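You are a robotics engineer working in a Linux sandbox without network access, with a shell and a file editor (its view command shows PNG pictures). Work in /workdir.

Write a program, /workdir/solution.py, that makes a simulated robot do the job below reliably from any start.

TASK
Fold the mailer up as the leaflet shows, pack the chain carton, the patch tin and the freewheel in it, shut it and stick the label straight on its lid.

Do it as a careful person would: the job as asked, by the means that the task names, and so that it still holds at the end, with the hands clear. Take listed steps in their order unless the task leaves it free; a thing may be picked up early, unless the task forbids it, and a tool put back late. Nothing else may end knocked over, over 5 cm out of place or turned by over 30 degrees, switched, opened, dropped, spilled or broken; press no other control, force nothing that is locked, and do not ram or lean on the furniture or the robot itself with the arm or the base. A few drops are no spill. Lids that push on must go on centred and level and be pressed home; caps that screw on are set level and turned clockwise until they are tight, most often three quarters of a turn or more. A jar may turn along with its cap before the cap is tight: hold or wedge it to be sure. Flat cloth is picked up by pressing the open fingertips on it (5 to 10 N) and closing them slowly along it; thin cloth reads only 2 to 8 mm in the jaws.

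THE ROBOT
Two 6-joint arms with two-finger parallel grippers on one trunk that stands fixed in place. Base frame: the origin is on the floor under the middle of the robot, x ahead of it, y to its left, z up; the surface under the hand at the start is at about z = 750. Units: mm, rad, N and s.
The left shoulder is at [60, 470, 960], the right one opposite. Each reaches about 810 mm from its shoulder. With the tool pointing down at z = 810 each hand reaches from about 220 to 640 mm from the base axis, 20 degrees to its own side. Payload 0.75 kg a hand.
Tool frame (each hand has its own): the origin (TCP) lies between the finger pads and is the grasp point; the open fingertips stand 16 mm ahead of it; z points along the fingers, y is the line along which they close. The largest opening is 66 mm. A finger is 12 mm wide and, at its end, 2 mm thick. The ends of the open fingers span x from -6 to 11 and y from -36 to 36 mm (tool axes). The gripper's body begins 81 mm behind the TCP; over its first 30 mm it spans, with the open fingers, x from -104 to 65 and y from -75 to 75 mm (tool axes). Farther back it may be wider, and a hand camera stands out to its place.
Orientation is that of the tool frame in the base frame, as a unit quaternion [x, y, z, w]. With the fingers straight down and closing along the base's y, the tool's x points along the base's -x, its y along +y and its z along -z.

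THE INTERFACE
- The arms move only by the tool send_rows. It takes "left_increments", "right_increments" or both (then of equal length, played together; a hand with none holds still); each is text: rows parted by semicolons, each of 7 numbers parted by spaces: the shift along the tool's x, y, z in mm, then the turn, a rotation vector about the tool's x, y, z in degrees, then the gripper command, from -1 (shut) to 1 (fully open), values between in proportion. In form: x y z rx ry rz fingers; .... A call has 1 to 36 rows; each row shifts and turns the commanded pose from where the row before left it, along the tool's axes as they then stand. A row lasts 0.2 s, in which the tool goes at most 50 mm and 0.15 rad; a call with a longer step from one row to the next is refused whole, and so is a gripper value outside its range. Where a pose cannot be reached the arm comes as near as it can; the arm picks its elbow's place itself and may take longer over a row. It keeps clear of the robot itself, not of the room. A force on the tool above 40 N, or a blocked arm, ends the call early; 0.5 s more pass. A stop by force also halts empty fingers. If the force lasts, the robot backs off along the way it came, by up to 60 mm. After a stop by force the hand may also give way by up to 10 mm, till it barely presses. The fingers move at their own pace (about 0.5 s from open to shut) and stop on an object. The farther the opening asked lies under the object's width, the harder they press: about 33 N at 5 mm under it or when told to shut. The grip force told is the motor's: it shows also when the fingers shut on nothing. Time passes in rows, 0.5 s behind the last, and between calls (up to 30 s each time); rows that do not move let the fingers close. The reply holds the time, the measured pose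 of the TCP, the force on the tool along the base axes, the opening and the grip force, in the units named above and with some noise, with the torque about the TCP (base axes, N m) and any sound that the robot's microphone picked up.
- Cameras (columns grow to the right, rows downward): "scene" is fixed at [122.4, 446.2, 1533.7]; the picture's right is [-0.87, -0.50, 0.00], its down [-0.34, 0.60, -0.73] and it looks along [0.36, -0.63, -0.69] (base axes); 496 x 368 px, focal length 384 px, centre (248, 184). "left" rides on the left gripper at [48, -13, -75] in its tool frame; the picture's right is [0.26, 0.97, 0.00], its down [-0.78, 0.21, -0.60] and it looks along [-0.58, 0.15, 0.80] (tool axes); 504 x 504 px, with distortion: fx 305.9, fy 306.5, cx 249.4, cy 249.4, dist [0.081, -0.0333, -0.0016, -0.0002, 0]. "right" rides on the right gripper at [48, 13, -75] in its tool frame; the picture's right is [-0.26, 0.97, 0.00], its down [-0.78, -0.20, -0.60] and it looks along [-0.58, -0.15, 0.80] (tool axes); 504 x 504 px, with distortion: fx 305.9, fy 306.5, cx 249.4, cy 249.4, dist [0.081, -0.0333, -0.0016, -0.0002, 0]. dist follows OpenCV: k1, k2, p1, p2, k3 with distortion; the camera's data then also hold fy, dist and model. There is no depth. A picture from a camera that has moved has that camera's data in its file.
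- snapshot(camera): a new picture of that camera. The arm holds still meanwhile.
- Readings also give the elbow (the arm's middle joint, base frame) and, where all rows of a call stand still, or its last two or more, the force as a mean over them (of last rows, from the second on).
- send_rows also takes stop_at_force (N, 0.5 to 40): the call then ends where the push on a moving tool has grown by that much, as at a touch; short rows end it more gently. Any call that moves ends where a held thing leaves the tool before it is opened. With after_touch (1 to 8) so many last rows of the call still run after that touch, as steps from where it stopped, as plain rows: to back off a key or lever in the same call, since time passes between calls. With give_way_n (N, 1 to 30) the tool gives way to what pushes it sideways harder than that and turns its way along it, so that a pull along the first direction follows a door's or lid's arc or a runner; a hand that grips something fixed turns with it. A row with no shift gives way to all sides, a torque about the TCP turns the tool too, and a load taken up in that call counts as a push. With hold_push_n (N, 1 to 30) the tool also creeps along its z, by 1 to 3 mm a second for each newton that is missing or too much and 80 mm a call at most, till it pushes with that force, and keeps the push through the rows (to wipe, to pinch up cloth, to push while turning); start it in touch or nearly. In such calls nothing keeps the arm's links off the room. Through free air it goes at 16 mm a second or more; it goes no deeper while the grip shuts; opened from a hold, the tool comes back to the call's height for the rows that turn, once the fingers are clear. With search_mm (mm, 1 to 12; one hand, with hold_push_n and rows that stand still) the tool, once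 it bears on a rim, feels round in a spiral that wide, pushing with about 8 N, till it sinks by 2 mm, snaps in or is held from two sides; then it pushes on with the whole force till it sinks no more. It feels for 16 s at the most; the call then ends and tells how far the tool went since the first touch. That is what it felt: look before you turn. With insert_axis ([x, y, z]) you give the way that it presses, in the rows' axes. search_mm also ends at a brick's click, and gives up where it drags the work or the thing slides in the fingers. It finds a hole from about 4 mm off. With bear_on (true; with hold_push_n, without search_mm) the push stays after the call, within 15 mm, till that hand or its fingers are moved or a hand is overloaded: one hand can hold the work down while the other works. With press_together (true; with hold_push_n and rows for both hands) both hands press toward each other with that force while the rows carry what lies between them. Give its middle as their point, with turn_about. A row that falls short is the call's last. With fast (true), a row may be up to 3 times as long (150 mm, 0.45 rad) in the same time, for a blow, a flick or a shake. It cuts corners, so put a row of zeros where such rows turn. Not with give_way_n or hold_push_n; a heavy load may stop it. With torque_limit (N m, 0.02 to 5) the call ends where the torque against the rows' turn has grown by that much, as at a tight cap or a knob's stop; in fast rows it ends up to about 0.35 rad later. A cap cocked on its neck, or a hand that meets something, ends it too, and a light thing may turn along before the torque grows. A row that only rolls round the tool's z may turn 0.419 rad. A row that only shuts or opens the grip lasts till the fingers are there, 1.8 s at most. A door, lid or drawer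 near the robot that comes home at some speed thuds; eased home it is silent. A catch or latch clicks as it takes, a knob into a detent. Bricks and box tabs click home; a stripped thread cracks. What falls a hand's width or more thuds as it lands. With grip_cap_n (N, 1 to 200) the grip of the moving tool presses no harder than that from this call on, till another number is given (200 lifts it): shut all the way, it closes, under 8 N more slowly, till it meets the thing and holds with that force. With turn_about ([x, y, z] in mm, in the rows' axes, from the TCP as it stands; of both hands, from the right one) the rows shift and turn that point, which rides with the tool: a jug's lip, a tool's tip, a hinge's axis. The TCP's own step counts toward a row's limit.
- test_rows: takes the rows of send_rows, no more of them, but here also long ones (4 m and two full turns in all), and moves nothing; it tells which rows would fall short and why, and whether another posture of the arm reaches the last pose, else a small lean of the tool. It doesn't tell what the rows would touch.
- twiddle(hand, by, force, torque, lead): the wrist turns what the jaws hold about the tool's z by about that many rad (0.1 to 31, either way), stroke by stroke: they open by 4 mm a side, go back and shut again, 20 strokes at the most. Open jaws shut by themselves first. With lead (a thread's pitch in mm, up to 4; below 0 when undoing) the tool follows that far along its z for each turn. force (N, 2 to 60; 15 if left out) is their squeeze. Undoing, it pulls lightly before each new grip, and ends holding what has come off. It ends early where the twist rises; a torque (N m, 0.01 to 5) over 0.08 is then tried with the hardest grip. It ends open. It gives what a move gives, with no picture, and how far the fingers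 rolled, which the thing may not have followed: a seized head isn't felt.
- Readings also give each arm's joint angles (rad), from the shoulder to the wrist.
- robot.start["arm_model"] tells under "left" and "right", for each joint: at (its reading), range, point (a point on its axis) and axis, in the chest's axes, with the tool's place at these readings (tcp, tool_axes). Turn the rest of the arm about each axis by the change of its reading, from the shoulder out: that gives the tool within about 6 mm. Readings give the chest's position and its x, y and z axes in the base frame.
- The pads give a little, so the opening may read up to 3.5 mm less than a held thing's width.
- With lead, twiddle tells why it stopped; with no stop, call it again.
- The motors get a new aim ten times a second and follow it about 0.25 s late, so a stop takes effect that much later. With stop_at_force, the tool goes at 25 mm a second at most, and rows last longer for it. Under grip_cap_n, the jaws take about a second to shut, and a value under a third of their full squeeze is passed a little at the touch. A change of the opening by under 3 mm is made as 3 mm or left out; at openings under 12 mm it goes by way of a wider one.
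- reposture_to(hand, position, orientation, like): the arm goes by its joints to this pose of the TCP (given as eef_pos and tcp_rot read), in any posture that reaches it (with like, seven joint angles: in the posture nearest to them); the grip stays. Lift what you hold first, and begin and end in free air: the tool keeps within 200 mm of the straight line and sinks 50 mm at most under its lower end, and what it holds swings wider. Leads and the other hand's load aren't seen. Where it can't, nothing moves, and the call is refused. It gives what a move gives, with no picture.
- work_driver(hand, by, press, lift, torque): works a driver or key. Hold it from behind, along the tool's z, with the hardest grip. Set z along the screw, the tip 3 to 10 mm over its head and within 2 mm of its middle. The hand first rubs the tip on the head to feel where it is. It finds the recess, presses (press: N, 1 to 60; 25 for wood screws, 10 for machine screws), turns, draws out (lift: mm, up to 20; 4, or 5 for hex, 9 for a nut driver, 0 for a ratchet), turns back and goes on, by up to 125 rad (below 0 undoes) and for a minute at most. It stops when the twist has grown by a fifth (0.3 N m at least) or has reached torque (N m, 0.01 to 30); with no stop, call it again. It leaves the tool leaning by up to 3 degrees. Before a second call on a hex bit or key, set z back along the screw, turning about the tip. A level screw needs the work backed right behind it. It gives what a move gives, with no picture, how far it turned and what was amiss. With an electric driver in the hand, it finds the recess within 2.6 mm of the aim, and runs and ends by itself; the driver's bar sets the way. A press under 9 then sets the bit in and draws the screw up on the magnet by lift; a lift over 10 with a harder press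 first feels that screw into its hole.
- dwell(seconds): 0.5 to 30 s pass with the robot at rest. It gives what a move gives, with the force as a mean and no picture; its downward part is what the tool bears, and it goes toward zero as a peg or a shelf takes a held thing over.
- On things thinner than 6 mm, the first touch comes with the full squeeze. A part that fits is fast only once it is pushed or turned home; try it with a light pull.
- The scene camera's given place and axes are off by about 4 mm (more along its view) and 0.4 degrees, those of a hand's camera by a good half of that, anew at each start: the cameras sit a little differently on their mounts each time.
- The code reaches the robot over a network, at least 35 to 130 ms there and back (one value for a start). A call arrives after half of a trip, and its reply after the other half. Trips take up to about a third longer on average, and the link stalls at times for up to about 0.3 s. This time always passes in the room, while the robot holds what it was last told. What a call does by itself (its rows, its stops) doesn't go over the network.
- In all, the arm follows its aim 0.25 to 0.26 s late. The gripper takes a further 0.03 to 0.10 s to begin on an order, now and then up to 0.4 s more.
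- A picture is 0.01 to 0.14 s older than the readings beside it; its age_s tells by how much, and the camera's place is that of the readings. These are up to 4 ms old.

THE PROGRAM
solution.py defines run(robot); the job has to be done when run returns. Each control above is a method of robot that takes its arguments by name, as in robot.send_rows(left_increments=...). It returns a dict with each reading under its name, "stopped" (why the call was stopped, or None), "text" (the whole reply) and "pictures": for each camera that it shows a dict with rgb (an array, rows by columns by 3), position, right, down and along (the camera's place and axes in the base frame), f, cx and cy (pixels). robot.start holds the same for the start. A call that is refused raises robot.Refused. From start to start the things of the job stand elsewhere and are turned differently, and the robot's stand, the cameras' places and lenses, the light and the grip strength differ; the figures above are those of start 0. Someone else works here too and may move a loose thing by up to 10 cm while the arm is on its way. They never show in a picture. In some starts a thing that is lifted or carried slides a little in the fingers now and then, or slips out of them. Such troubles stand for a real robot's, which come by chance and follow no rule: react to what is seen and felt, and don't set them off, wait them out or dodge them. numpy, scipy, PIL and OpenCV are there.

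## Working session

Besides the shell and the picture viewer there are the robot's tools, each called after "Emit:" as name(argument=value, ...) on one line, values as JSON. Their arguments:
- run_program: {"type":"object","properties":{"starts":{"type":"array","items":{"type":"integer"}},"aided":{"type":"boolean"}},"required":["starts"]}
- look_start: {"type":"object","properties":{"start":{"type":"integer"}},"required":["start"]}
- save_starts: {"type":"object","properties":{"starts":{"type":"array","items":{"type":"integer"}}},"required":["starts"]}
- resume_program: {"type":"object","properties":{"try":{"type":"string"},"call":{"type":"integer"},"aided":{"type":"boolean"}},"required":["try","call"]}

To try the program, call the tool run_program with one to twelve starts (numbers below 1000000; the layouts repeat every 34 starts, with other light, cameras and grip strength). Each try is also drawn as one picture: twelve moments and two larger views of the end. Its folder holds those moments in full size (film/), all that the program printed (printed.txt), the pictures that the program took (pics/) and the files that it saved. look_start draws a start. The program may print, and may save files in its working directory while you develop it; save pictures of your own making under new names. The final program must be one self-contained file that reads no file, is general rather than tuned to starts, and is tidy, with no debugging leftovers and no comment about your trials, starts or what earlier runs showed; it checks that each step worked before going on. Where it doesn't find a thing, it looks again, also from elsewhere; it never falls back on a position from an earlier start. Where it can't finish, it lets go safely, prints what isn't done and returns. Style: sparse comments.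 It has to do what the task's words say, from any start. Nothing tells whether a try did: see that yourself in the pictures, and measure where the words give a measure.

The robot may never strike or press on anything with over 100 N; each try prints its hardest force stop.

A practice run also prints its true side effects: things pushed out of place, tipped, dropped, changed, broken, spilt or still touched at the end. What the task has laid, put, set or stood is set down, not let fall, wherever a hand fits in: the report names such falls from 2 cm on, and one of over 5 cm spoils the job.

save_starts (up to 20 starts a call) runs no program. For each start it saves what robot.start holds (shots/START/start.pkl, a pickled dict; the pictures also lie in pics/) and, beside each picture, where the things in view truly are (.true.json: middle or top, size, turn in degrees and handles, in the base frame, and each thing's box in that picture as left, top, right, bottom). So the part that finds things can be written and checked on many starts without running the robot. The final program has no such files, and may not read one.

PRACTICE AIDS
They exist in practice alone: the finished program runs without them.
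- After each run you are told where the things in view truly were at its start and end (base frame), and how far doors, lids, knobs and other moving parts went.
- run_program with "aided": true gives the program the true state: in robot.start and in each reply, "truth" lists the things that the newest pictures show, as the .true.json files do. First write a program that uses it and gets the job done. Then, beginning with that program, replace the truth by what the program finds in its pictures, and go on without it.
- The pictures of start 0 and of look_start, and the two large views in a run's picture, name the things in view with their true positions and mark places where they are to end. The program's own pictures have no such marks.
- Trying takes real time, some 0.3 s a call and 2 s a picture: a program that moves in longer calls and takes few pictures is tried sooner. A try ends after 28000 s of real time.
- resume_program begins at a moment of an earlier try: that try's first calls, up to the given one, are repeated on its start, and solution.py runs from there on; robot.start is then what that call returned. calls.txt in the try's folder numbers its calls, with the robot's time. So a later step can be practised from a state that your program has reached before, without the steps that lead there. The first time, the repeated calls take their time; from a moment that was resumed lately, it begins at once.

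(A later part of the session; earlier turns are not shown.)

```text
truly, at the end (base frame, mm): label middle [383.0, -32.0, 814.0], turned -90.0 degrees; mailer right wall top middle [380.0, -114.0, 815.0], turned to 86.7 degrees (shut 90.0, open 0.0); mailer right outer wall middle [380.0, -117.0, 783.0], turned to 89.6 degrees (shut 90.0, open 0.0); mailer right lid wing middle [381.0, -106.0, 789.0], turned to 89.0 degrees (shut 90.0, open 0.0); mailer right inner wall middle [380.0, -110.0, 784.0], turned to 92.6 degrees (shut 90.0, open 0.0); mailer left wall top middle [379.0, 67.0, 815.0], turned to 81.9 degrees (shut 90.0, open 0.0); mailer left outer wall middle [379.0, 70.0, 783.0], turned to 89.6 degrees (shut 90.0, open 0.0); mailer left inner wall middle [379.0, 63.0, 784.0], turned to 97.4 degrees (shut 90.0, open 0.0); mailer lid middle [380.0, -24.0, 812.0], turned to 91.5 degrees (shut 90.0, open 0.0); label feeder middle [427.0, -470.0, 787.0], turned -100.0 degrees; mailer front wall middle [323.0, -24.0, 783.0], turned to 89.4 degrees (shut 90.0, open 0.0); mailer tuck flap middle [326.0, -24.0, 782.0], turned to 88.1 degrees (shut 90.0, open 0.0); mailer back wall middle [436.0, -23.0, 783.0], turned to 90.9 degrees (shut 90.0, open 0.0); mailer leaflet middle [723.0, -199.0, 883.0], turned -98.0 degrees
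truly, parts that move: mailer left inner wall turns from 90 (shut) to 0 (open) degrees: 0 at the start, 0 to 109.2 on the way, 97.4 at the end; mailer left wall top turns from 90 (shut) to 0 (open) degrees: 0 at the start, -0.1 to 98.5 on the way, 81.9 at the end; mailer right back ear turns from 90 (shut) to 0 (open) degrees: 0 at the start, -0.1 to 172 on the way, 89.5 at the end; mailer left outer wall turns from 90 (shut) to 0 (open) degrees: -0 at the start, -0.1 to 90.4 on the way, 89.6 at the end; mailer back wall turns from 90 (shut) to 0 (open) degrees: -0 at the start, -0.1 to 92.4 on the way, 90.9 at the end; mailer right outer wall turns from 90 (shut) to 0 (open) degrees: -0 at the start, -0 to 92.2 on the way, 89.6 at the end; mailer left back ear turns from 90 (shut) to 0 (open) degrees: 0 at the start, 0 to 172 on the way, 89.5 at the end; mailer right lid wing turns from 90 (shut) to 0 (open) degrees: 0 at the start, -5.5 to 101.8 on the way, 89 at the end
END 513 1354.3 [359 -23 751 y-90 t0] BW91 FW89 LIW97 LOW90 LWT82 L92 RIW93 RLW89 ROW90 RWT87 TF88

start 177: the program ran to its end; ended at 1286 s after 486 calls; force stops 0; side effects: none; picture: runs/114_start177/film.png
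truly, at the start (base frame, mm): mailer middle [320.0, -212.0, 751.0], turned -122.0 degrees; chain carton middle [524.0, 204.0, 759.0], turned 116.0 degrees; mailer inside top [323.0, -214.0, 753.0], turned -122.0 degrees; patch tin middle [577.0, -25.0, 758.0], turned -35.0 degrees; freewheel middle [402.0, 127.0, 758.0], turned 2.0 degrees; label middle [458.0, -502.0, 825.0], turned -123.0 degrees; mailer left inner wall middle [424.0, -48.0, 751.0], turned to 0.0 degrees (shut 90.0, open 0.0); mailer left front ear middle [308.0, -69.0, 751.0], turned to -0.0 degrees (shut 90.0, open 0.0); mailer left wall top middle [405.0, -77.0, 751.0], turned to 0.0 degrees (shut 90.0, open 0.0); mailer right lid wing middle [412.0, -394.0, 751.0], turned to 0.0 degrees (shut 90.0, open 0.0); mailer left outer wall middle [387.0, -106.0, 751.0], turned to -0.0 degrees (shut 90.0, open 0.0); mailer right back ear middle [332.0, -355.0, 751.0], turned to 0.0 degrees (shut 90.0, open 0.0); label feeder middle [492.0, -524.0, 787.0], turned -123.0 degrees; mailer lid middle [468.0, -305.0, 751.0], turned to -0.0 degrees (shut 90.0, open 0.0); mailer back wall middle [395.0, -259.0, 751.0], turned to -0.0 degrees (shut 90.0, open 0.0); mailer tuck flap middle [538.0, -349.0, 751.0], turned to -0.0 degrees (shut 90.0, open 0.0)
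truly, at the end (base frame, mm): label middle [381.0, -52.0, 814.0], turned -92.0 degrees; mailer right wall top middle [376.0, -120.0, 815.0], turned to 84.9 degrees (shut 90.0, open 0.0); mailer right outer wall middle [376.0, -123.0, 783.0], turned to 89.6 degrees (shut 90.0, open 0.0); mailer right lid wing middle [377.0, -112.0, 789.0], turned to 89.0 degrees (shut 90.0, open 0.0); mailer right inner wall middle [376.0, -116.0, 784.0], turned to 94.4 degrees (shut 90.0, open 0.0); mailer left wall top middle [380.0, 61.0, 814.0], turned to 90.9 degrees (shut 90.0, open 0.0); mailer left outer wall middle [380.0, 64.0, 783.0], turned to 89.6 degrees (shut 90.0, open 0.0); mailer left inner wall middle [380.0, 57.0, 783.0], turned to 88.4 degrees (shut 90.0, open 0.0); mailer left lid wing middle [381.0, 49.0, 789.0], turned to 97.4 degrees (shut 90.0, open 0.0); mailer lid middle [378.0, -29.0, 812.0], turned to 91.5 degrees (shut 90.0, open 0.0); mailer front wall middle [321.0, -28.0, 783.0], turned to 89.4 degrees (shut 90.0, open 0.0); mailer back wall middle [434.0, -31.0, 783.0], turned to 90.9 degrees (shut 90.0, open 0.0); label feeder middle [492.0, -524.0, 787.0], turned -123.0 degrees; mailer leaflet middle [760.0, -268.0, 883.0], turned -98.0 degrees
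truly, parts that move: mailer left inner wall turns from 90 (shut) to 0 (open) degrees: 0 at the start, -0.1 to 106.1 on the way, 88.4 at the end; mailer left front ear turns from 90 (shut) to 0 (open) degrees: -0 at the start, -53.8 to 151.4 on the way, 89.5 at the end; mailer left wall top turns from 90 (shut) to 0 (open) degrees: 0 at the start, -0.1 to 98.6 on the way, 90.9 at the end; mailer right lid wing turns from 90 (shut) to 0 (open) degrees: 0 at the start, -5.3 to 107.1 on the way, 89 at the end; mailer left outer wall turns from 90 (shut) to 0 (open) degrees: -0 at the start, -0.1 to 90.4 on the way, 89.6 at the end; mailer right back ear turns from 90 (shut) to 0 (open) degrees: 0 at the start, -0.1 to 172 on the way, 89.6 at the end; mailer lid turns from 90 (shut) to 0 (open) degrees: -0 at the start, -29.8 to 91.5 on the way, 91.5 at the end; mailer back wall turns from 90 (shut) to 0 (open) degrees: -0 at the start, -0.1 to 91.2 on the way, 90.9 at the end
END 486 1286.3 [377 -29 751 y-91 t0] BW91 FW89 LIW88 LLW97 LOW90 LWT91 L92 RIW94 RLW89 ROW90 RWT85

start 178: the program ran to its end; ended at 1321 s after 509 calls; force stops 0; side effects: none; picture: runs/114_start178/film.png
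truly, at the start (base frame, mm): mailer middle [315.0, -92.0, 751.0], turned -117.0 degrees; chain carton middle [488.0, 200.0, 759.0], turned 58.0 degrees; mailer inside top [318.0, -94.0, 753.0], turned -117.0 degrees; patch tin middle [517.0, 66.0, 758.0], turned -30.0 degrees; freewheel middle [320.0, 164.0, 758.0], turned -63.0 degrees; label middle [340.0, -441.0, 825.0], turned -107.0 degrees; mailer left wall top middle [386.0, 51.0, 751.0], turned to 0.0 degrees (shut 90.0, open 0.0); mailer left inner wall middle [402.0, 81.0, 751.0], turned to 0.0 degrees (shut 90.0, open 0.0); mailer left front ear middle [289.0, 49.0, 751.0], turned to -0.0 degrees (shut 90.0, open 0.0); mailer left outer wall middle [371.0, 20.0, 751.0], turned to -0.0 degrees (shut 90.0, open 0.0); mailer left back ear middle [444.0, -28.0, 751.0], turned to 0.0 degrees (shut 90.0, open 0.0); mailer back wall middle [393.0, -132.0, 751.0], turned to -0.0 degrees (shut 90.0, open 0.0); mailer right outer wall middle [259.0, -204.0, 751.0], turned to -0.0 degrees (shut 90.0, open 0.0); mailer right back ear middle [341.0, -234.0, 751.0], turned to 0.0 degrees (shut 90.0, open 0.0); mailer front wall middle [236.0, -53.0, 751.0], turned to 0.0 degrees (shut 90.0, open 0.0); mailer right wall top middle [243.0, -235.0, 751.0], turned to 0.0 degrees (shut 90.0, open 0.0)
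truly, at the end (base frame, mm): label middle [386.0, -43.0, 814.0], turned -90.0 degrees; mailer right wall top middle [384.0, -114.0, 815.0], turned to 83.7 degrees (shut 90.0, open 0.0); mailer right outer wall middle [384.0, -117.0, 783.0], turned to 89.6 degrees (shut 90.0, open 0.0); mailer right lid wing middle [385.0, -106.0, 789.0], turned to 89.0 degrees (shut 90.0, open 0.0); mailer right inner wall middle [384.0, -110.0, 784.0], turned to 95.6 degrees (shut 90.0, open 0.0); mailer left wall top middle [383.0, 66.0, 815.0], turned to 86.8 degrees (shut 90.0, open 0.0); mailer left outer wall middle [383.0, 70.0, 783.0], turned to 89.6 degrees (shut 90.0, open 0.0); label feeder middle [379.0, -453.0, 787.0], turned -107.0 degrees; mailer left inner wall middle [383.0, 63.0, 784.0], turned to 92.5 degrees (shut 90.0, open 0.0); mailer left lid wing middle [384.0, 57.0, 789.0], turned to 94.1 degrees (shut 90.0, open 0.0); mailer lid middle [384.0, -24.0, 812.0], turned to 91.4 degrees (shut 90.0, open 0.0); mailer front wall middle [326.0, -24.0, 783.0], turned to 89.4 degrees (shut 90.0, open 0.0); mailer tuck flap middle [330.0, -24.0, 782.0], turned to 88.1 degrees (shut 90.0, open 0.0); mailer back wall middle [439.0, -24.0, 783.0], turned to 91.0 degrees (shut 90.0, open 0.0); mailer leaflet middle [752.0, -259.0, 883.0], turned -103.0 degrees
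truly, parts that move: mailer left wall top turns from 90 (shut) to 0 (open) degrees: 0 at the start, -0.1 to 98.6 on the way, 86.8 at the end; mailer left inner wall turns from 90 (shut) to 0 (open) degrees: 0 at the start, 0 to 109.6 on the way, 92.5 at the end; mailer left front ear turns from 90 (shut) to 0 (open) degrees: -0 at the start, -45.5 to 153 on the way, 89.5 at the end; mailer left outer wall turns from 90 (shut) to 0 (open) degrees: -0 at the start, -0 to 90.4 on the way, 89.6 at the end; mailer left back ear turns from 90 (shut) to 0 (open) degrees: 0 at the start, 0 to 172 on the way, 89.5 at the end; mailer back wall turns from 90 (shut) to 0 (open) degrees: -0 at the start, -0.1 to 91.2 on the way, 91 at the end; mailer right outer wall turns from 90 (shut) to 0 (open) degrees: -0 at the start, -0.1 to 91 on the way, 89.6 at the end; mailer right back ear turns from 90 (shut) to 0 (open) degrees: 0 at the start, -0.1 to 172 on the way, 89.5 at the end
END 509 1320.9 [383 -22 751 y-89 t0] BW91 FW89 LIW92 LLW94 LOW90 LWT87 L91 RIW96 RLW89 ROW90 RWT84 TF88

start 179: the program ran to its end; ended at 358 s after 138 calls; force stops 0; side effects: none; picture: runs/114_start179/film.png
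truly, at the start (base frame, mm): mailer middle [317.0, -195.0, 751.0], turned -67.0 degrees; chain carton middle [437.0, 179.0, 759.0], turned 87.0 degrees; mailer inside top [320.0, -193.0, 753.0], turned -67.0 degrees; patch tin middle [600.0, 212.0, 758.0], turned 48.0 degrees; freewheel middle [271.0, 243.0, 758.0], turned 180.0 degrees; label middle [492.0, -417.0, 825.0], turned -124.0 degrees; mailer back wall middle [398.0, -160.0, 751.0], turned to -0.0 degrees (shut 90.0, open 0.0); mailer lid middle [478.0, -127.0, 751.0], turned to -0.0 degrees (shut 90.0, open 0.0); mailer right back ear middle [441.0, -267.0, 751.0], turned to 0.0 degrees (shut 90.0, open 0.0); mailer left back ear middle [352.0, -55.0, 751.0], turned to 0.0 degrees (shut 90.0, open 0.0); mailer right outer wall middle [365.0, -310.0, 751.0], turned to -0.0 degrees (shut 90.0, open 0.0); mailer left outer wall middle [268.0, -79.0, 751.0], turned to -0.0 degrees (shut 90.0, open 0.0); mailer right lid wing middle [519.0, -224.0, 751.0], turned to 0.0 degrees (shut 90.0, open 0.0); mailer front wall middle [236.0, -229.0, 751.0], turned to 0.0 degrees (shut 90.0, open 0.0); mailer left lid wing middle [437.0, -30.0, 751.0], turned to 0.0 degrees (shut 90.0, open 0.0); mailer right wall top middle [379.0, -342.0, 751.0], turned to 0.0 degrees (shut 90.0, open 0.0)
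truly, at the end (base frame, mm): mailer middle [317.0, -195.0, 751.0], turned -67.0 degrees; chain carton middle [393.0, 231.0, 759.0], turned 83.0 degrees; mailer inside top [320.0, -193.0, 753.0], turned -67.0 degrees; patch tin middle [600.0, 212.0, 758.0], turned 48.0 degrees; freewheel middle [271.0, 243.0, 758.0], turned 180.0 degrees; label middle [492.0, -417.0, 825.0], turned -124.0 degrees; mailer left lid wing middle [437.0, -30.0, 751.0], turned to 0.0 degrees (shut 90.0, open 0.0); mailer right wall top middle [379.0, -342.0, 751.0], turned to 0.0 degrees (shut 90.0, open 0.0); mailer right inner wall middle [392.0, -374.0, 751.0], turned to 0.0 degrees (shut 90.0, open 0.0); mailer right outer wall middle [365.0, -310.0, 751.0], turned to -0.0 degrees (shut 90.0, open 0.0); mailer left back ear middle [352.0, -55.0, 751.0], turned to 0.0 degrees (shut 90.0, open 0.0); mailer left inner wall middle [242.0, -16.0, 751.0], turned to 0.0 degrees (shut 90.0, open 0.0); mailer right back ear middle [441.0, -267.0, 751.0], turned to 0.0 degrees (shut 90.0, open 0.0); label feeder middle [525.0, -440.0, 787.0], turned -124.0 degrees; mailer right front ear middle [281.0, -334.0, 751.0], turned to -0.0 degrees (shut 90.0, open 0.0); mailer left wall top middle [255.0, -47.0, 751.0], turned to 0.0 degrees (shut 90.0, open 0.0)
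truly, parts that move: mailer back wall turns from 90 (shut) to 0 (open) degrees: -0 at the start, -0 to -0 on the way, -0 at the end; mailer lid turns from 90 (shut) to 0 (open) degrees: -0 at the start, -0 to -0 on the way, -0 at the end; mailer right back ear turns from 90 (shut) to 0 (open) degrees: 0 at the start, 0 to 0 on the way, 0 at the end; mailer left back ear turns from 90 (shut) to 0 (open) degrees: 0 at the start, 0 to 0 on the way, 0 at the end; mailer right outer wall turns from 90 (shut) to 0 (open) degrees: -0 at the start, -0 to -0 on the way, -0 at the end; mailer left outer wall turns from 90 (shut) to 0 (open) degrees: -0 at the start, -0 to -0 on the way, -0 at the end; mailer right lid wing turns from 90 (shut) to 0 (open) degrees: 0 at the start, 0 to 0 on the way, 0 at the end; mailer front wall turns from 90 (shut) to 0 (open) degrees: 0 at the start, 0 to 0 on the way, 0 at the end
!! 33 lay_out (): the chain carton is no longer where it was
!! 54 lay_out (): the chain carton is no longer where it was
!! 75 lay_out (): the chain carton is no longer where it was
!! 96 lay_out (): the chain carton is no longer where it was
!! 117 lay_out (): the chain carton is no longer where it was
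!! 138 lay_out (): the chain carton is no longer where it was
FAILED 138 the chain carton is no longer where it was ['fold', 'work', 'lay_out']
END 138 358.1 [317 -195 751 y-67 t0]

start 180: the program ran to its end; ended at 1288 s after 487 calls; force stops 0; side effects: none; picture: runs/114_start180/film.png
truly, at the start (base frame, mm): mailer middle [394.0, -172.0, 751.0], turned -108.0 degrees; chain carton middle [502.0, 275.0, 759.0], turned 35.0 degrees; mailer inside top [398.0, -173.0, 753.0], turned -108.0 degrees; patch tin middle [572.0, 73.0, 758.0], turned -176.0 degrees; freewheel middle [360.0, 173.0, 758.0], turned -152.0 degrees; label middle [541.0, -463.0, 825.0], turned -59.0 degrees; mailer left front ear middle [347.0, -36.0, 751.0], turned to -0.0 degrees (shut 90.0, open 0.0); mailer left inner wall middle [453.0, 13.0, 751.0], turned to 0.0 degrees (shut 90.0, open 0.0); mailer left wall top middle [443.0, -20.0, 751.0], turned to 0.0 degrees (shut 90.0, open 0.0); mailer left outer wall middle [432.0, -53.0, 751.0], turned to -0.0 degrees (shut 90.0, open 0.0); mailer right outer wall middle [356.0, -291.0, 751.0], turned to -0.0 degrees (shut 90.0, open 0.0); mailer right wall top middle [345.0, -324.0, 751.0], turned to 0.0 degrees (shut 90.0, open 0.0); mailer right back ear middle [441.0, -308.0, 751.0], turned to 0.0 degrees (shut 90.0, open 0.0); mailer right inner wall middle [334.0, -357.0, 751.0], turned to 0.0 degrees (shut 90.0, open 0.0); mailer right front ear middle [276.0, -255.0, 751.0], turned to -0.0 degrees (shut 90.0, open 0.0); mailer back wall middle [478.0, -199.0, 751.0], turned to -0.0 degrees (shut 90.0, open 0.0)
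truly, at the end (base frame, mm): mailer middle [381.0, -22.0, 751.0], turned -90.0 degrees; label middle [385.0, -44.0, 814.0], turned -89.0 degrees; mailer right wall top middle [381.0, -112.0, 814.0], turned to 92.0 degrees (shut 90.0, open 0.0); mailer right outer wall middle [381.0, -115.0, 783.0], turned to 89.6 degrees (shut 90.0, open 0.0); mailer right lid wing middle [382.0, -104.0, 789.0], turned to 89.0 degrees (shut 90.0, open 0.0); mailer right inner wall middle [381.0, -108.0, 783.0], turned to 87.4 degrees (shut 90.0, open 0.0); mailer left wall top middle [381.0, 69.0, 815.0], turned to 84.6 degrees (shut 90.0, open 0.0); mailer left outer wall middle [381.0, 72.0, 783.0], turned to 89.6 degrees (shut 90.0, open 0.0); mailer left inner wall middle [381.0, 65.0, 784.0], turned to 94.8 degrees (shut 90.0, open 0.0); mailer left lid wing middle [383.0, 58.0, 789.0], turned to 95.4 degrees (shut 90.0, open 0.0); mailer lid middle [382.0, -22.0, 812.0], turned to 91.5 degrees (shut 90.0, open 0.0); mailer front wall middle [324.0, -22.0, 783.0], turned to 89.4 degrees (shut 90.0, open 0.0); mailer tuck flap middle [327.0, -22.0, 782.0], turned to 88.1 degrees (shut 90.0, open 0.0); mailer back wall middle [437.0, -22.0, 783.0], turned to 90.9 degrees (shut 90.0, open 0.0); label feeder middle [576.0, -442.0, 787.0], turned -59.0 degrees
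truly, parts that move: mailer left front ear turns from 90 (shut) to 0 (open) degrees: -0 at the start, -55.3 to 153.4 on the way, 89.5 at the end; mailer left inner wall turns from 90 (shut) to 0 (open) degrees: 0 at the start, 0 to 110.1 on the way, 94.8 at the end; mailer left wall top turns from 90 (shut) to 0 (open) degrees: 0 at the start, -0.1 to 98.1 on the way, 84.6 at the end; mailer left outer wall turns from 90 (shut) to 0 (open) degrees: -0 at the start, -0 to 90.4 on the way, 89.6 at the end; mailer right outer wall turns from 90 (shut) to 0 (open) degrees: -0 at the start, -0.1 to 91.1 on the way, 89.6 at the end; mailer right wall top turns from 90 (shut) to 0 (open) degrees: 0 at the start, -0.2 to 97.4 on the way, 92 at the end; mailer right back ear turns from 90 (shut) to 0 (open) degrees: 0 at the start, -0.1 to 172 on the way, 89.6 at the end; mailer right inner wall turns from 90 (shut) to 0 (open) degrees: 0 at the start, 0 to 110.5 on the way, 87.4 at the end
END 487 1287.9 [360 -24 751 y-90 t0] BW91 FW89 LIW95 LLW95 LOW90 LWT85 L92 RIW87 RLW89 ROW90 RWT92 TF88

start 194: the program ran to its end; ended at 1296 s after 491 calls; force stops 0; side effects: none; picture: runs/114_start194/film.png
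truly, at the start (base frame, mm): mailer middle [338.0, -70.0, 751.0], turned -101.0 degrees; chain carton middle [484.0, 123.0, 759.0], turned 102.0 degrees; mailer inside top [341.0, -71.0, 753.0], turned -101.0 degrees; patch tin middle [610.0, 98.0, 758.0], turned -39.0 degrees; freewheel middle [274.0, 225.0, 758.0], turned 48.0 degrees; label middle [397.0, -486.0, 825.0], turned -76.0 degrees; mailer left wall top middle [369.0, 87.0, 751.0], turned to 0.0 degrees (shut 90.0, open 0.0); mailer left inner wall middle [375.0, 121.0, 751.0], turned to 0.0 degrees (shut 90.0, open 0.0); mailer left outer wall middle [362.0, 53.0, 751.0], turned to -0.0 degrees (shut 90.0, open 0.0); mailer left front ear middle [275.0, 60.0, 751.0], turned to -0.0 degrees (shut 90.0, open 0.0); mailer left back ear middle [445.0, 26.0, 751.0], turned to 0.0 degrees (shut 90.0, open 0.0); mailer front wall middle [252.0, -53.0, 751.0], turned to 0.0 degrees (shut 90.0, open 0.0); mailer right front ear middle [230.0, -166.0, 751.0], turned to -0.0 degrees (shut 90.0, open 0.0); mailer right outer wall middle [313.0, -192.0, 751.0], turned to -0.0 degrees (shut 90.0, open 0.0); mailer right wall top middle [306.0, -227.0, 751.0], turned to 0.0 degrees (shut 90.0, open 0.0); mailer back wall middle [424.0, -87.0, 751.0], turned to -0.0 degrees (shut 90.0, open 0.0)
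truly, at the end (base frame, mm): label middle [392.0, -45.0, 814.0], turned -92.0 degrees; mailer right wall top middle [388.0, -112.0, 815.0], turned to 83.1 degrees (shut 90.0, open 0.0); mailer right outer wall middle [388.0, -115.0, 783.0], turned to 89.6 degrees (shut 90.0, open 0.0); mailer right lid wing middle [389.0, -104.0, 789.0], turned to 89.0 degrees (shut 90.0, open 0.0); mailer right inner wall middle [388.0, -108.0, 784.0], turned to 96.2 degrees (shut 90.0, open 0.0); mailer left wall top middle [390.0, 68.0, 815.0], turned to 89.1 degrees (shut 90.0, open 0.0); mailer left outer wall middle [390.0, 72.0, 783.0], turned to 89.6 degrees (shut 90.0, open 0.0); mailer left inner wall middle [390.0, 64.0, 784.0], turned to 90.3 degrees (shut 90.0, open 0.0); mailer left lid wing middle [391.0, 57.0, 789.0], turned to 97.1 degrees (shut 90.0, open 0.0); mailer lid middle [390.0, -22.0, 812.0], turned to 91.5 degrees (shut 90.0, open 0.0); label feeder middle [437.0, -476.0, 787.0], turned -75.0 degrees; mailer front wall middle [332.0, -21.0, 783.0], turned to 89.4 degrees (shut 90.0, open 0.0); mailer tuck flap middle [335.0, -21.0, 782.0], turned to 88.1 degrees (shut 90.0, open 0.0); mailer back wall middle [445.0, -23.0, 783.0], turned to 90.9 degrees (shut 90.0, open 0.0)
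truly, parts that move: mailer left wall top turns from 90 (shut) to 0 (open) degrees: 0 at the start, -0.1 to 98.5 on the way, 89.1 at the end; mailer left inner wall turns from 90 (shut) to 0 (open) degrees: 0 at the start, 0 to 105.2 on the way, 90.3 at the end; mailer left outer wall turns from 90 (shut) to 0 (open) degrees: -0 at the start, -0 to 90.4 on the way, 89.6 at the end; mailer left front ear turns from 90 (shut) to 0 (open) degrees: -0 at the start, -53.1 to 153.4 on the way, 89.5 at the end; mailer left back ear turns from 90 (shut) to 0 (open) degrees: 0 at the start, 0 to 172 on the way, 89.5 at the end; mailer front wall turns from 90 (shut) to 0 (open) degrees: 0 at the start, 0 to 153 on the way, 89.4 at the end; mailer right front ear turns from 90 (shut) to 0 (open) degrees: -0 at the start, -52 to 155.2 on the way, 89.5 at the end; mailer right outer wall turns from 90 (shut) to 0 (open) degrees: -0 at the start, -0.1 to 91 on the way, 89.6 at the end
END 491 1295.7 [389 -21 751 y-90 t0] BW91 FW89 LIW90 LLW97 LOW90 LWT89 L92 RIW96 RLW89 ROW90 RWT83 TF88

start 198: the program ran to its end; ended at 779 s after 276 calls; force stops 1, the hardest at 40 N; side effects: none; picture: runs/114_start198/film.png
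truly, at the start (base frame, mm): mailer middle [322.0, -151.0, 751.0], turned -88.0 degrees; chain carton middle [511.0, 102.0, 759.0], turned -170.0 degrees; mailer inside top [326.0, -150.0, 753.0], turned -88.0 degrees; patch tin middle [308.0, 213.0, 758.0], turned 15.0 degrees; freewheel middle [404.0, 311.0, 758.0], turned -5.0 degrees; label middle [433.0, -515.0, 825.0], turned -71.0 degrees; mailer right back ear middle [412.0, -263.0, 751.0], turned to 0.0 degrees (shut 90.0, open 0.0); mailer right outer wall middle [326.0, -276.0, 751.0], turned to -0.0 degrees (shut 90.0, open 0.0); mailer right wall top middle [327.0, -310.0, 751.0], turned to 0.0 degrees (shut 90.0, open 0.0); mailer right lid wing middle [500.0, -250.0, 751.0], turned to 0.0 degrees (shut 90.0, open 0.0); mailer back wall middle [410.0, -148.0, 751.0], turned to -0.0 degrees (shut 90.0, open 0.0); mailer right inner wall middle [328.0, -345.0, 751.0], turned to 0.0 degrees (shut 90.0, open 0.0); mailer lid middle [496.0, -145.0, 751.0], turned to -0.0 degrees (shut 90.0, open 0.0); mailer right front ear middle [239.0, -268.0, 751.0], turned to -0.0 degrees (shut 90.0, open 0.0); mailer front wall middle [234.0, -153.0, 751.0], turned to 0.0 degrees (shut 90.0, open 0.0); mailer tuck flap middle [579.0, -142.0, 751.0], turned to -0.0 degrees (shut 90.0, open 0.0)
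truly, at the end (base frame, mm): mailer middle [324.0, -32.0, 790.0], turned -70.0 degrees; chain carton middle [508.0, 267.0, 759.0], turned -89.0 degrees; mailer inside top [328.0, -31.0, 789.0], turned -70.0 degrees; patch tin middle [595.0, 298.0, 758.0], turned -1.0 degrees; freewheel middle [404.0, 311.0, 758.0], turned -5.0 degrees; label middle [433.0, -515.0, 825.0], turned -71.0 degrees; mailer right wall top middle [404.0, -144.0, 828.0], turned to 46.6 degrees (shut 90.0, open 0.0); mailer right inner wall middle [421.0, -126.0, 852.0], turned to 13.6 degrees (shut 90.0, open 0.0); mailer right front ear middle [353.0, -117.0, 837.0], turned to 91.3 degrees (shut 90.0, open 0.0); mailer right outer wall middle [379.0, -133.0, 808.0], turned to 51.0 degrees (shut 90.0, open 0.0); mailer left inner wall middle [257.0, 150.0, 791.0], turned to 0.0 degrees (shut 90.0, open 0.0); mailer left wall top middle [269.0, 118.0, 791.0], turned to -0.0 degrees (shut 90.0, open 0.0); mailer left outer wall middle [281.0, 85.0, 791.0], turned to 0.2 degrees (shut 90.0, open 0.0); mailer right back ear middle [421.0, -87.0, 776.0], turned to 101.8 degrees (shut 90.0, open 0.0); mailer left front ear middle [290.0, 51.0, 838.0], turned to 88.9 degrees (shut 90.0, open 0.0); mailer left back ear middle [360.0, 77.0, 777.0], turned to 90.3 degrees (shut 90.0, open 0.0)
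truly, parts that move: mailer right back ear turns from 90 (shut) to 0 (open) degrees: 0 at the start, -0.1 to 172 on the way, 101.8 at the end; mailer right outer wall turns from 90 (shut) to 0 (open) degrees: -0 at the start, -0.1 to 91 on the way, 51 at the end; mailer right wall top turns from 90 (shut) to 0 (open) degrees: 0 at the start, -1.2 to 90.3 on the way, 46.6 at the end; mailer right lid wing turns from 90 (shut) to 0 (open) degrees: 0 at the start, -8.7 to 0.4 on the way, -1.3 at the end; mailer back wall turns from 90 (shut) to 0 (open) degrees: -0 at the start, -0.1 to 92.4 on the way, 90.6 at the end; mailer right inner wall turns from 90 (shut) to 0 (open) degrees: 0 at the start, -0.1 to 33.3 on the way, 13.6 at the end; mailer lid turns from 90 (shut) to 0 (open) degrees: -0 at the start, -0.3 to -0 on the way, -0.3 at the end; mailer right front ear turns from 90 (shut) to 0 (open) degrees: -0 at the start, -62 to 153.4 on the way, 91.3 at the end
!! 243 roll_right_side (): stopped in row 8 (right hand): the force on the tool passed its limit at 40 N (the readings are from after the stop); the commanded pose is now the measured one
!! 254 roll_right_side (): the mailer is not to be seen
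!! 265 roll_right_side (): the mailer is not to be seen
!! 276 roll_right_side (): the mailer is not to be seen
FAILED 276 the mailer is not to be seen ['fold', 'work', 'look_again']
END 276 763.4 [324 -32 790 y-70 t43] LBE90 LFE89 RBE102 RFE91 RIW14 ROW51 RWT47
```

```bash
cd /workdir; head -16 runs/114_start170/notes.txt | cut -c1-200; echo; head -14 runs/114_start179/notes.txt | cut -c1-200; echo; grep -n "" runs/114_start198/notes.txt | sed -n '/lift\|swung/,$p' | cut -c1-230 | head -40
```

```text
cal [0.7 4.1 0.2] [0.7 0.5 0.5 0.6 1.  0.7]
29 survey {'patch': (534, 93, 37), 'freew': (518, -21, 0), 'chain': (341, 154, 97)}
29 room 718 296 -737 spot [348. -25. 750.] l [-572.7  -97.1  313.3] e[-0.3 -0.3 -0.3] F[ 3 10  3] w66 [431 -256 751 y-90 t0]  
31 close 1.55 [-0.7  1.3  0. ] l [-385.7  -85.3   71.3] e[-0.8  1.4  0.7] F[3 2 4] w66 [431 -256 751 y-90 t0]  
33 close 1.61 [ 0.2 -0.2  0. ] l [-408.7  -89.4   31.6] e[-1.   0.5 -0.4] F[3 2 2] w66 [431 -256 751 y-90 t0]  
34 gripped l [-409.7  -89.7    2.3] e[-1.9  0.2 -1.7] F[5 2 8] w51 [431 -256 751 y-90 t0]  
41 down 0 l [-512.7  165.3    2.3] e[-1.3 -0.8 -1.7] F[-1 -3  5] w51 [431 -256 751 y-90 t0]  
44 close 1.67 [ 0.8 -2.3  1. ] l [-337.6   93.6   60.6] e[-1.5  1.3 -9.9] F[ 9 10  2] w66 [431 -256 751 y-90 t0]  
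46 close 1.77 [-0.4  0.6 -1. ] l [-339.9  106.4   40.1] e[ 2.7  1.7 10.1] F[-8 -9  3] w66 [431 -256 751 y-90 t0]  
!! 46 lay_out (): the left hand cannot reach [535.  91. 758.] [ 0.7  1.2  0.5 -0.1  1.4 -1.7]
63 survey {'patch': (534, 92, 37), 'freew': (518, -21, 0), 'chain': (592, 262, 1)}
63 room 718 296 -737 spot [348. -25. 750.] l [-574.6  -95.1  314.6] e[-0.9  0.8  0.9] F[ 3 10  3] w66 [431 -256 751 y-90 t0]  
65 close 1.70 [ 0.3 -1.5  1. ] l [-339.6   91.2   50.2] e[ -3.1  -1.8 -20.3] F[16 18 -3] w66 [431 -256 751 y-90 t0]  
67 close 1.65 [0.6 0.4 0. ] l [-339.6  107.9   45.9] e[ 4.1  2.9 15.9] F[-14 -15   1] w66 [431 -256 751 y-90 t0]  
!! 67 lay_out (): the left hand cannot reach [535.  91. 758.] [ 0.7  1.2  0.5 -0.1  1.4 -1.7]
84 survey {'patch': (534, 92, 37), 'freew': (519, -21, 0), 'chain': (592, 262, 1)}

cal [1.2 3.  0.4] [0.8 1.6 0.9 0.6 0.7 0.6 0.5]
29 survey {'patch': (597, 215, 48), 'freew': (266, 244, 0), 'chain': (433, 182, 87)}
29 room 673 344 -689 spot [348. -25. 750.] l [-457.8  211.1  331.6] e[0.6 0.8 0.4] F[7 8 3] w66 [317 -195 751 y-67 t0]  
31 close 1.51 [ 1.4 -0.3  1. ] l [-280.5  246.3   72.8] e[-2.   1.3  2.2] F[3 1 4] w66 [317 -195 751 y-67 t0]  
33 close 0.00 [-30.9 -25.9  30. ] l [-297.8  255.3   32. ] e[-0.7 -0.5  0. ] F[3 0 4] w66 [317 -195 751 y-67 t0]  
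!! 33 lay_out (): the chain carton is no longer where it was
50 survey {'patch': (597, 216, 48), 'freew': (266, 244, 0), 'chain': (388, 230, 84)}
50 room 676 344 -689 spot [348. -25. 750.] l [-459.   211.5  331.8] e[-2.3  2.   0.6] F[7 8 2] w66 [317 -195 751 y-67 t0]  
52 close 1.07 [ 0.2 -5.   1. ] l [-339.   221.6   72.7] e[0.4 0.3 2.2] F[2 0 4] w66 [317 -195 751 y-67 t0]  
54 close 0.00 [ -2.6 -29.9   0. ] l [-351.1  230.1   33.1] e[2.4 0.1 1.1] F[ 2 -1  3] w66 [317 -195 751 y-67 t0]  
!! 54 lay_out (): the chain carton is no longer where it was
71 survey {'patch': (597, 216, 48), 'freew': (266, 244, 0), 'chain': (389, 230, 84)}
71 room 673 344 -689 spot [348. -25. 750.] l [-457.2  208.2  330.8] e[-0.8 -0.9 -0.4] F[6 7 2] w66 [317 -195 751 y-67 t0]  
73 close 1.04 [ -1.2 -11.4   1. ] l [-338.   220.4   71.9] e[ 0.8 -1.1  1.3] F[2 1 3] w66 [317 -195 751 y-67 t0]  

46:210 swung r [130.6 -14.3 117.3] e[ 2.4  0.7 -1.1] F[ 2 -2 -6] w58 [340 -36 751 y-85 t0] FW88 LBE102 LFE90 RFE91 RIW25 ROW45 RWT9 
47:211 side r [ 66.1 -13.   61.6] e[ 9.7  3.7 -3.5] F[18 -8  6] w60 [340 -36 751 y-85 t0] FW88 LBE102 LFE90 RFE107 RIW13 ROW91 
48:217 == t605 v2 s0.20 err [-1.  -2.  -0.3] RI-7 | [341 -37 752 y-85 t0] LBE102 LFE90 RBE100 RFE91 RIW13 ROW48 
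49:221 pinched l [-99.3  96.8  35. ] e[-1.   2.5  0.6] F[ 9 10  1] w2 [342 -37 751 y-85 t0] FW88 LBE77 RBE100 RFE87 RIW13 ROW48 
50:222 turned l [-100.6   62.    52.7] e[-2.3  4.   1.2] F[ 6  8 -2] w2 [341 -37 751 y-84 t0] FW88 LBE76 LFE90 RBE100 RFE87 ROW48 
51:224 free l [-98.2  69.   49.2] e[ 0.   0.7 -0.8] F[-7 -5  2] w44 [340 -37 751 y-84 t0] BW16 FW88 LBE82 LFE90 RBE100 RFE87 ROW48 
52:225 pinched l [-100.7   80.2   45.2] e[-2.3  0.8  1.6] F[-1 -2  0] w2 [341 -37 752 y-84 t1] BW16 FW88 LBE76 RBE100 RFE87 ROW48 
53:226 turned l [-100.6   43.5   48.1] e[-2.2  2.2  1.1] F[0 2 5] w2 [341 -37 751 y-84 t0] BW61 FW88 LBE76 LFE90 RBE100 RFE87 ROW48 
54:228 free l [-100.3   50.8   47. ] e[-1.9 -0.3 -2.1] F[-4 -4  2] w44 [341 -37 751 y-84 t0] BW25 FW88 LBE82 LFE90 RBE100 RFE87 ROW48 
55:229 pinched l [-93.   69.5  43.7] e[-1.7  1.3 -2.1] F[-16 -12   1] w2 [341 -37 751 y-84 t0] BW23 FW88 LBE89 LFE90 RBE100 RFE87 ROW48 
56:230 turned l [-92.9  34.5  39.9] e[-1.7  2.6 -0.3] F[0 3 6] w2 [341 -37 751 y-84 t0] BW69 FW88 LBE89 LFE90 RBE100 RFE87 ROW48 
57:231 stop l [-94.1  20.6  24.9] e[-2.9 -0.2 -5.6] F[ 6  5 16] w2 [341 -37 751 y-84 t0] BW92 FW88 LBE87 LFE89 RBE100 RFE87 ROW48 
58:232 eased l [-94.   20.9  25.4] e[ 0.1 -1.9 -2.5] F[ 0 -1  5] w2 [341 -37 751 y-84 t0] BW91 FW88 LBE87 LFE89 RBE100 RFE87 ROW48 
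59:236 == t668 v1 s0.23 err [-0.5 -6.  -0.8] RI-7 | [341 -37 752 y-84 t0] BW91 FW88 LBE88 LFE89 RIW13 
60:238 upright r [131.6  -1.7  85.7] e[-0.  -0.2  0.5] F[ 6 -6  2] w56 [341 -37 752 y-84 t0] LBE88 LFE89 RFE88 RIW17 ROW80 RWT4 
61:240 curl r [113.7  -1.5  66.8] e[ 2.1 -0.1  2. ] F[ 17 -10  13] w54 [341 -35 751 y-84 t0] LBE88 LFE89 RBE100 RFE97 RIW14 RLW-9 ROW91 RWT5 
62:242 curl r [109.8   1.2  66.5] e[0.  2.6 9. ] F[11 -8 24] w55 [343 -31 751 y-83 t0] LBE89 LFE89 RBE108 RFE107 RIW14 ROW91 RWT8 
63:!! 243 roll_right_side (): stopped in row 8 (right hand): the force on the tool passed its limit at 40 N (the readings are from after the stop); the commanded pose is now the measured one
64:254 == t707 v4 s0.00 err [ 16.5 -11.  -14.8] LB-6 RT-43 RI-8 | [324 -32 790 y-70 t43] LBE90 LFE89 RFE91 RIW14 ROW51 RWT47 stops so far: 1, the hardest at 40 N
65:!! 254 roll_right_side (): the mailer is not to be seen
66:265 == t735 v4 s-0.02 err [ 16.5 -11.  -14.8] LB-6 RT-43 RI-8 | [324 -32 790 y-70 t43] LBE90 LFE89 RFE91 RIW14 ROW51 RWT47 stops so far: 1, the hardest at 40 N
67:!! 265 roll_right_side (): the mailer is not to be seen
68:276 == t763 v4 s-0.02 err [ 16.5 -11.  -14.8] LB-6 RT-43 RI-8 | [324 -32 790 y-70 t43] LBE90 LFE89 RBE102 RFE91 RIW14 ROW51 RWT47 stops so far: 1, the hardest at 40 N
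69:!! 276 roll_right_side (): the mailer is not to be seen
70:FAILED 276 the mailer is not to be seen ['fold', 'work', 'look_again']
71:END 276 763.4 [324 -32 790 y-70 t43] LBE90 LFE89 RBE102 RFE91 RIW14 ROW51 RWT47
```

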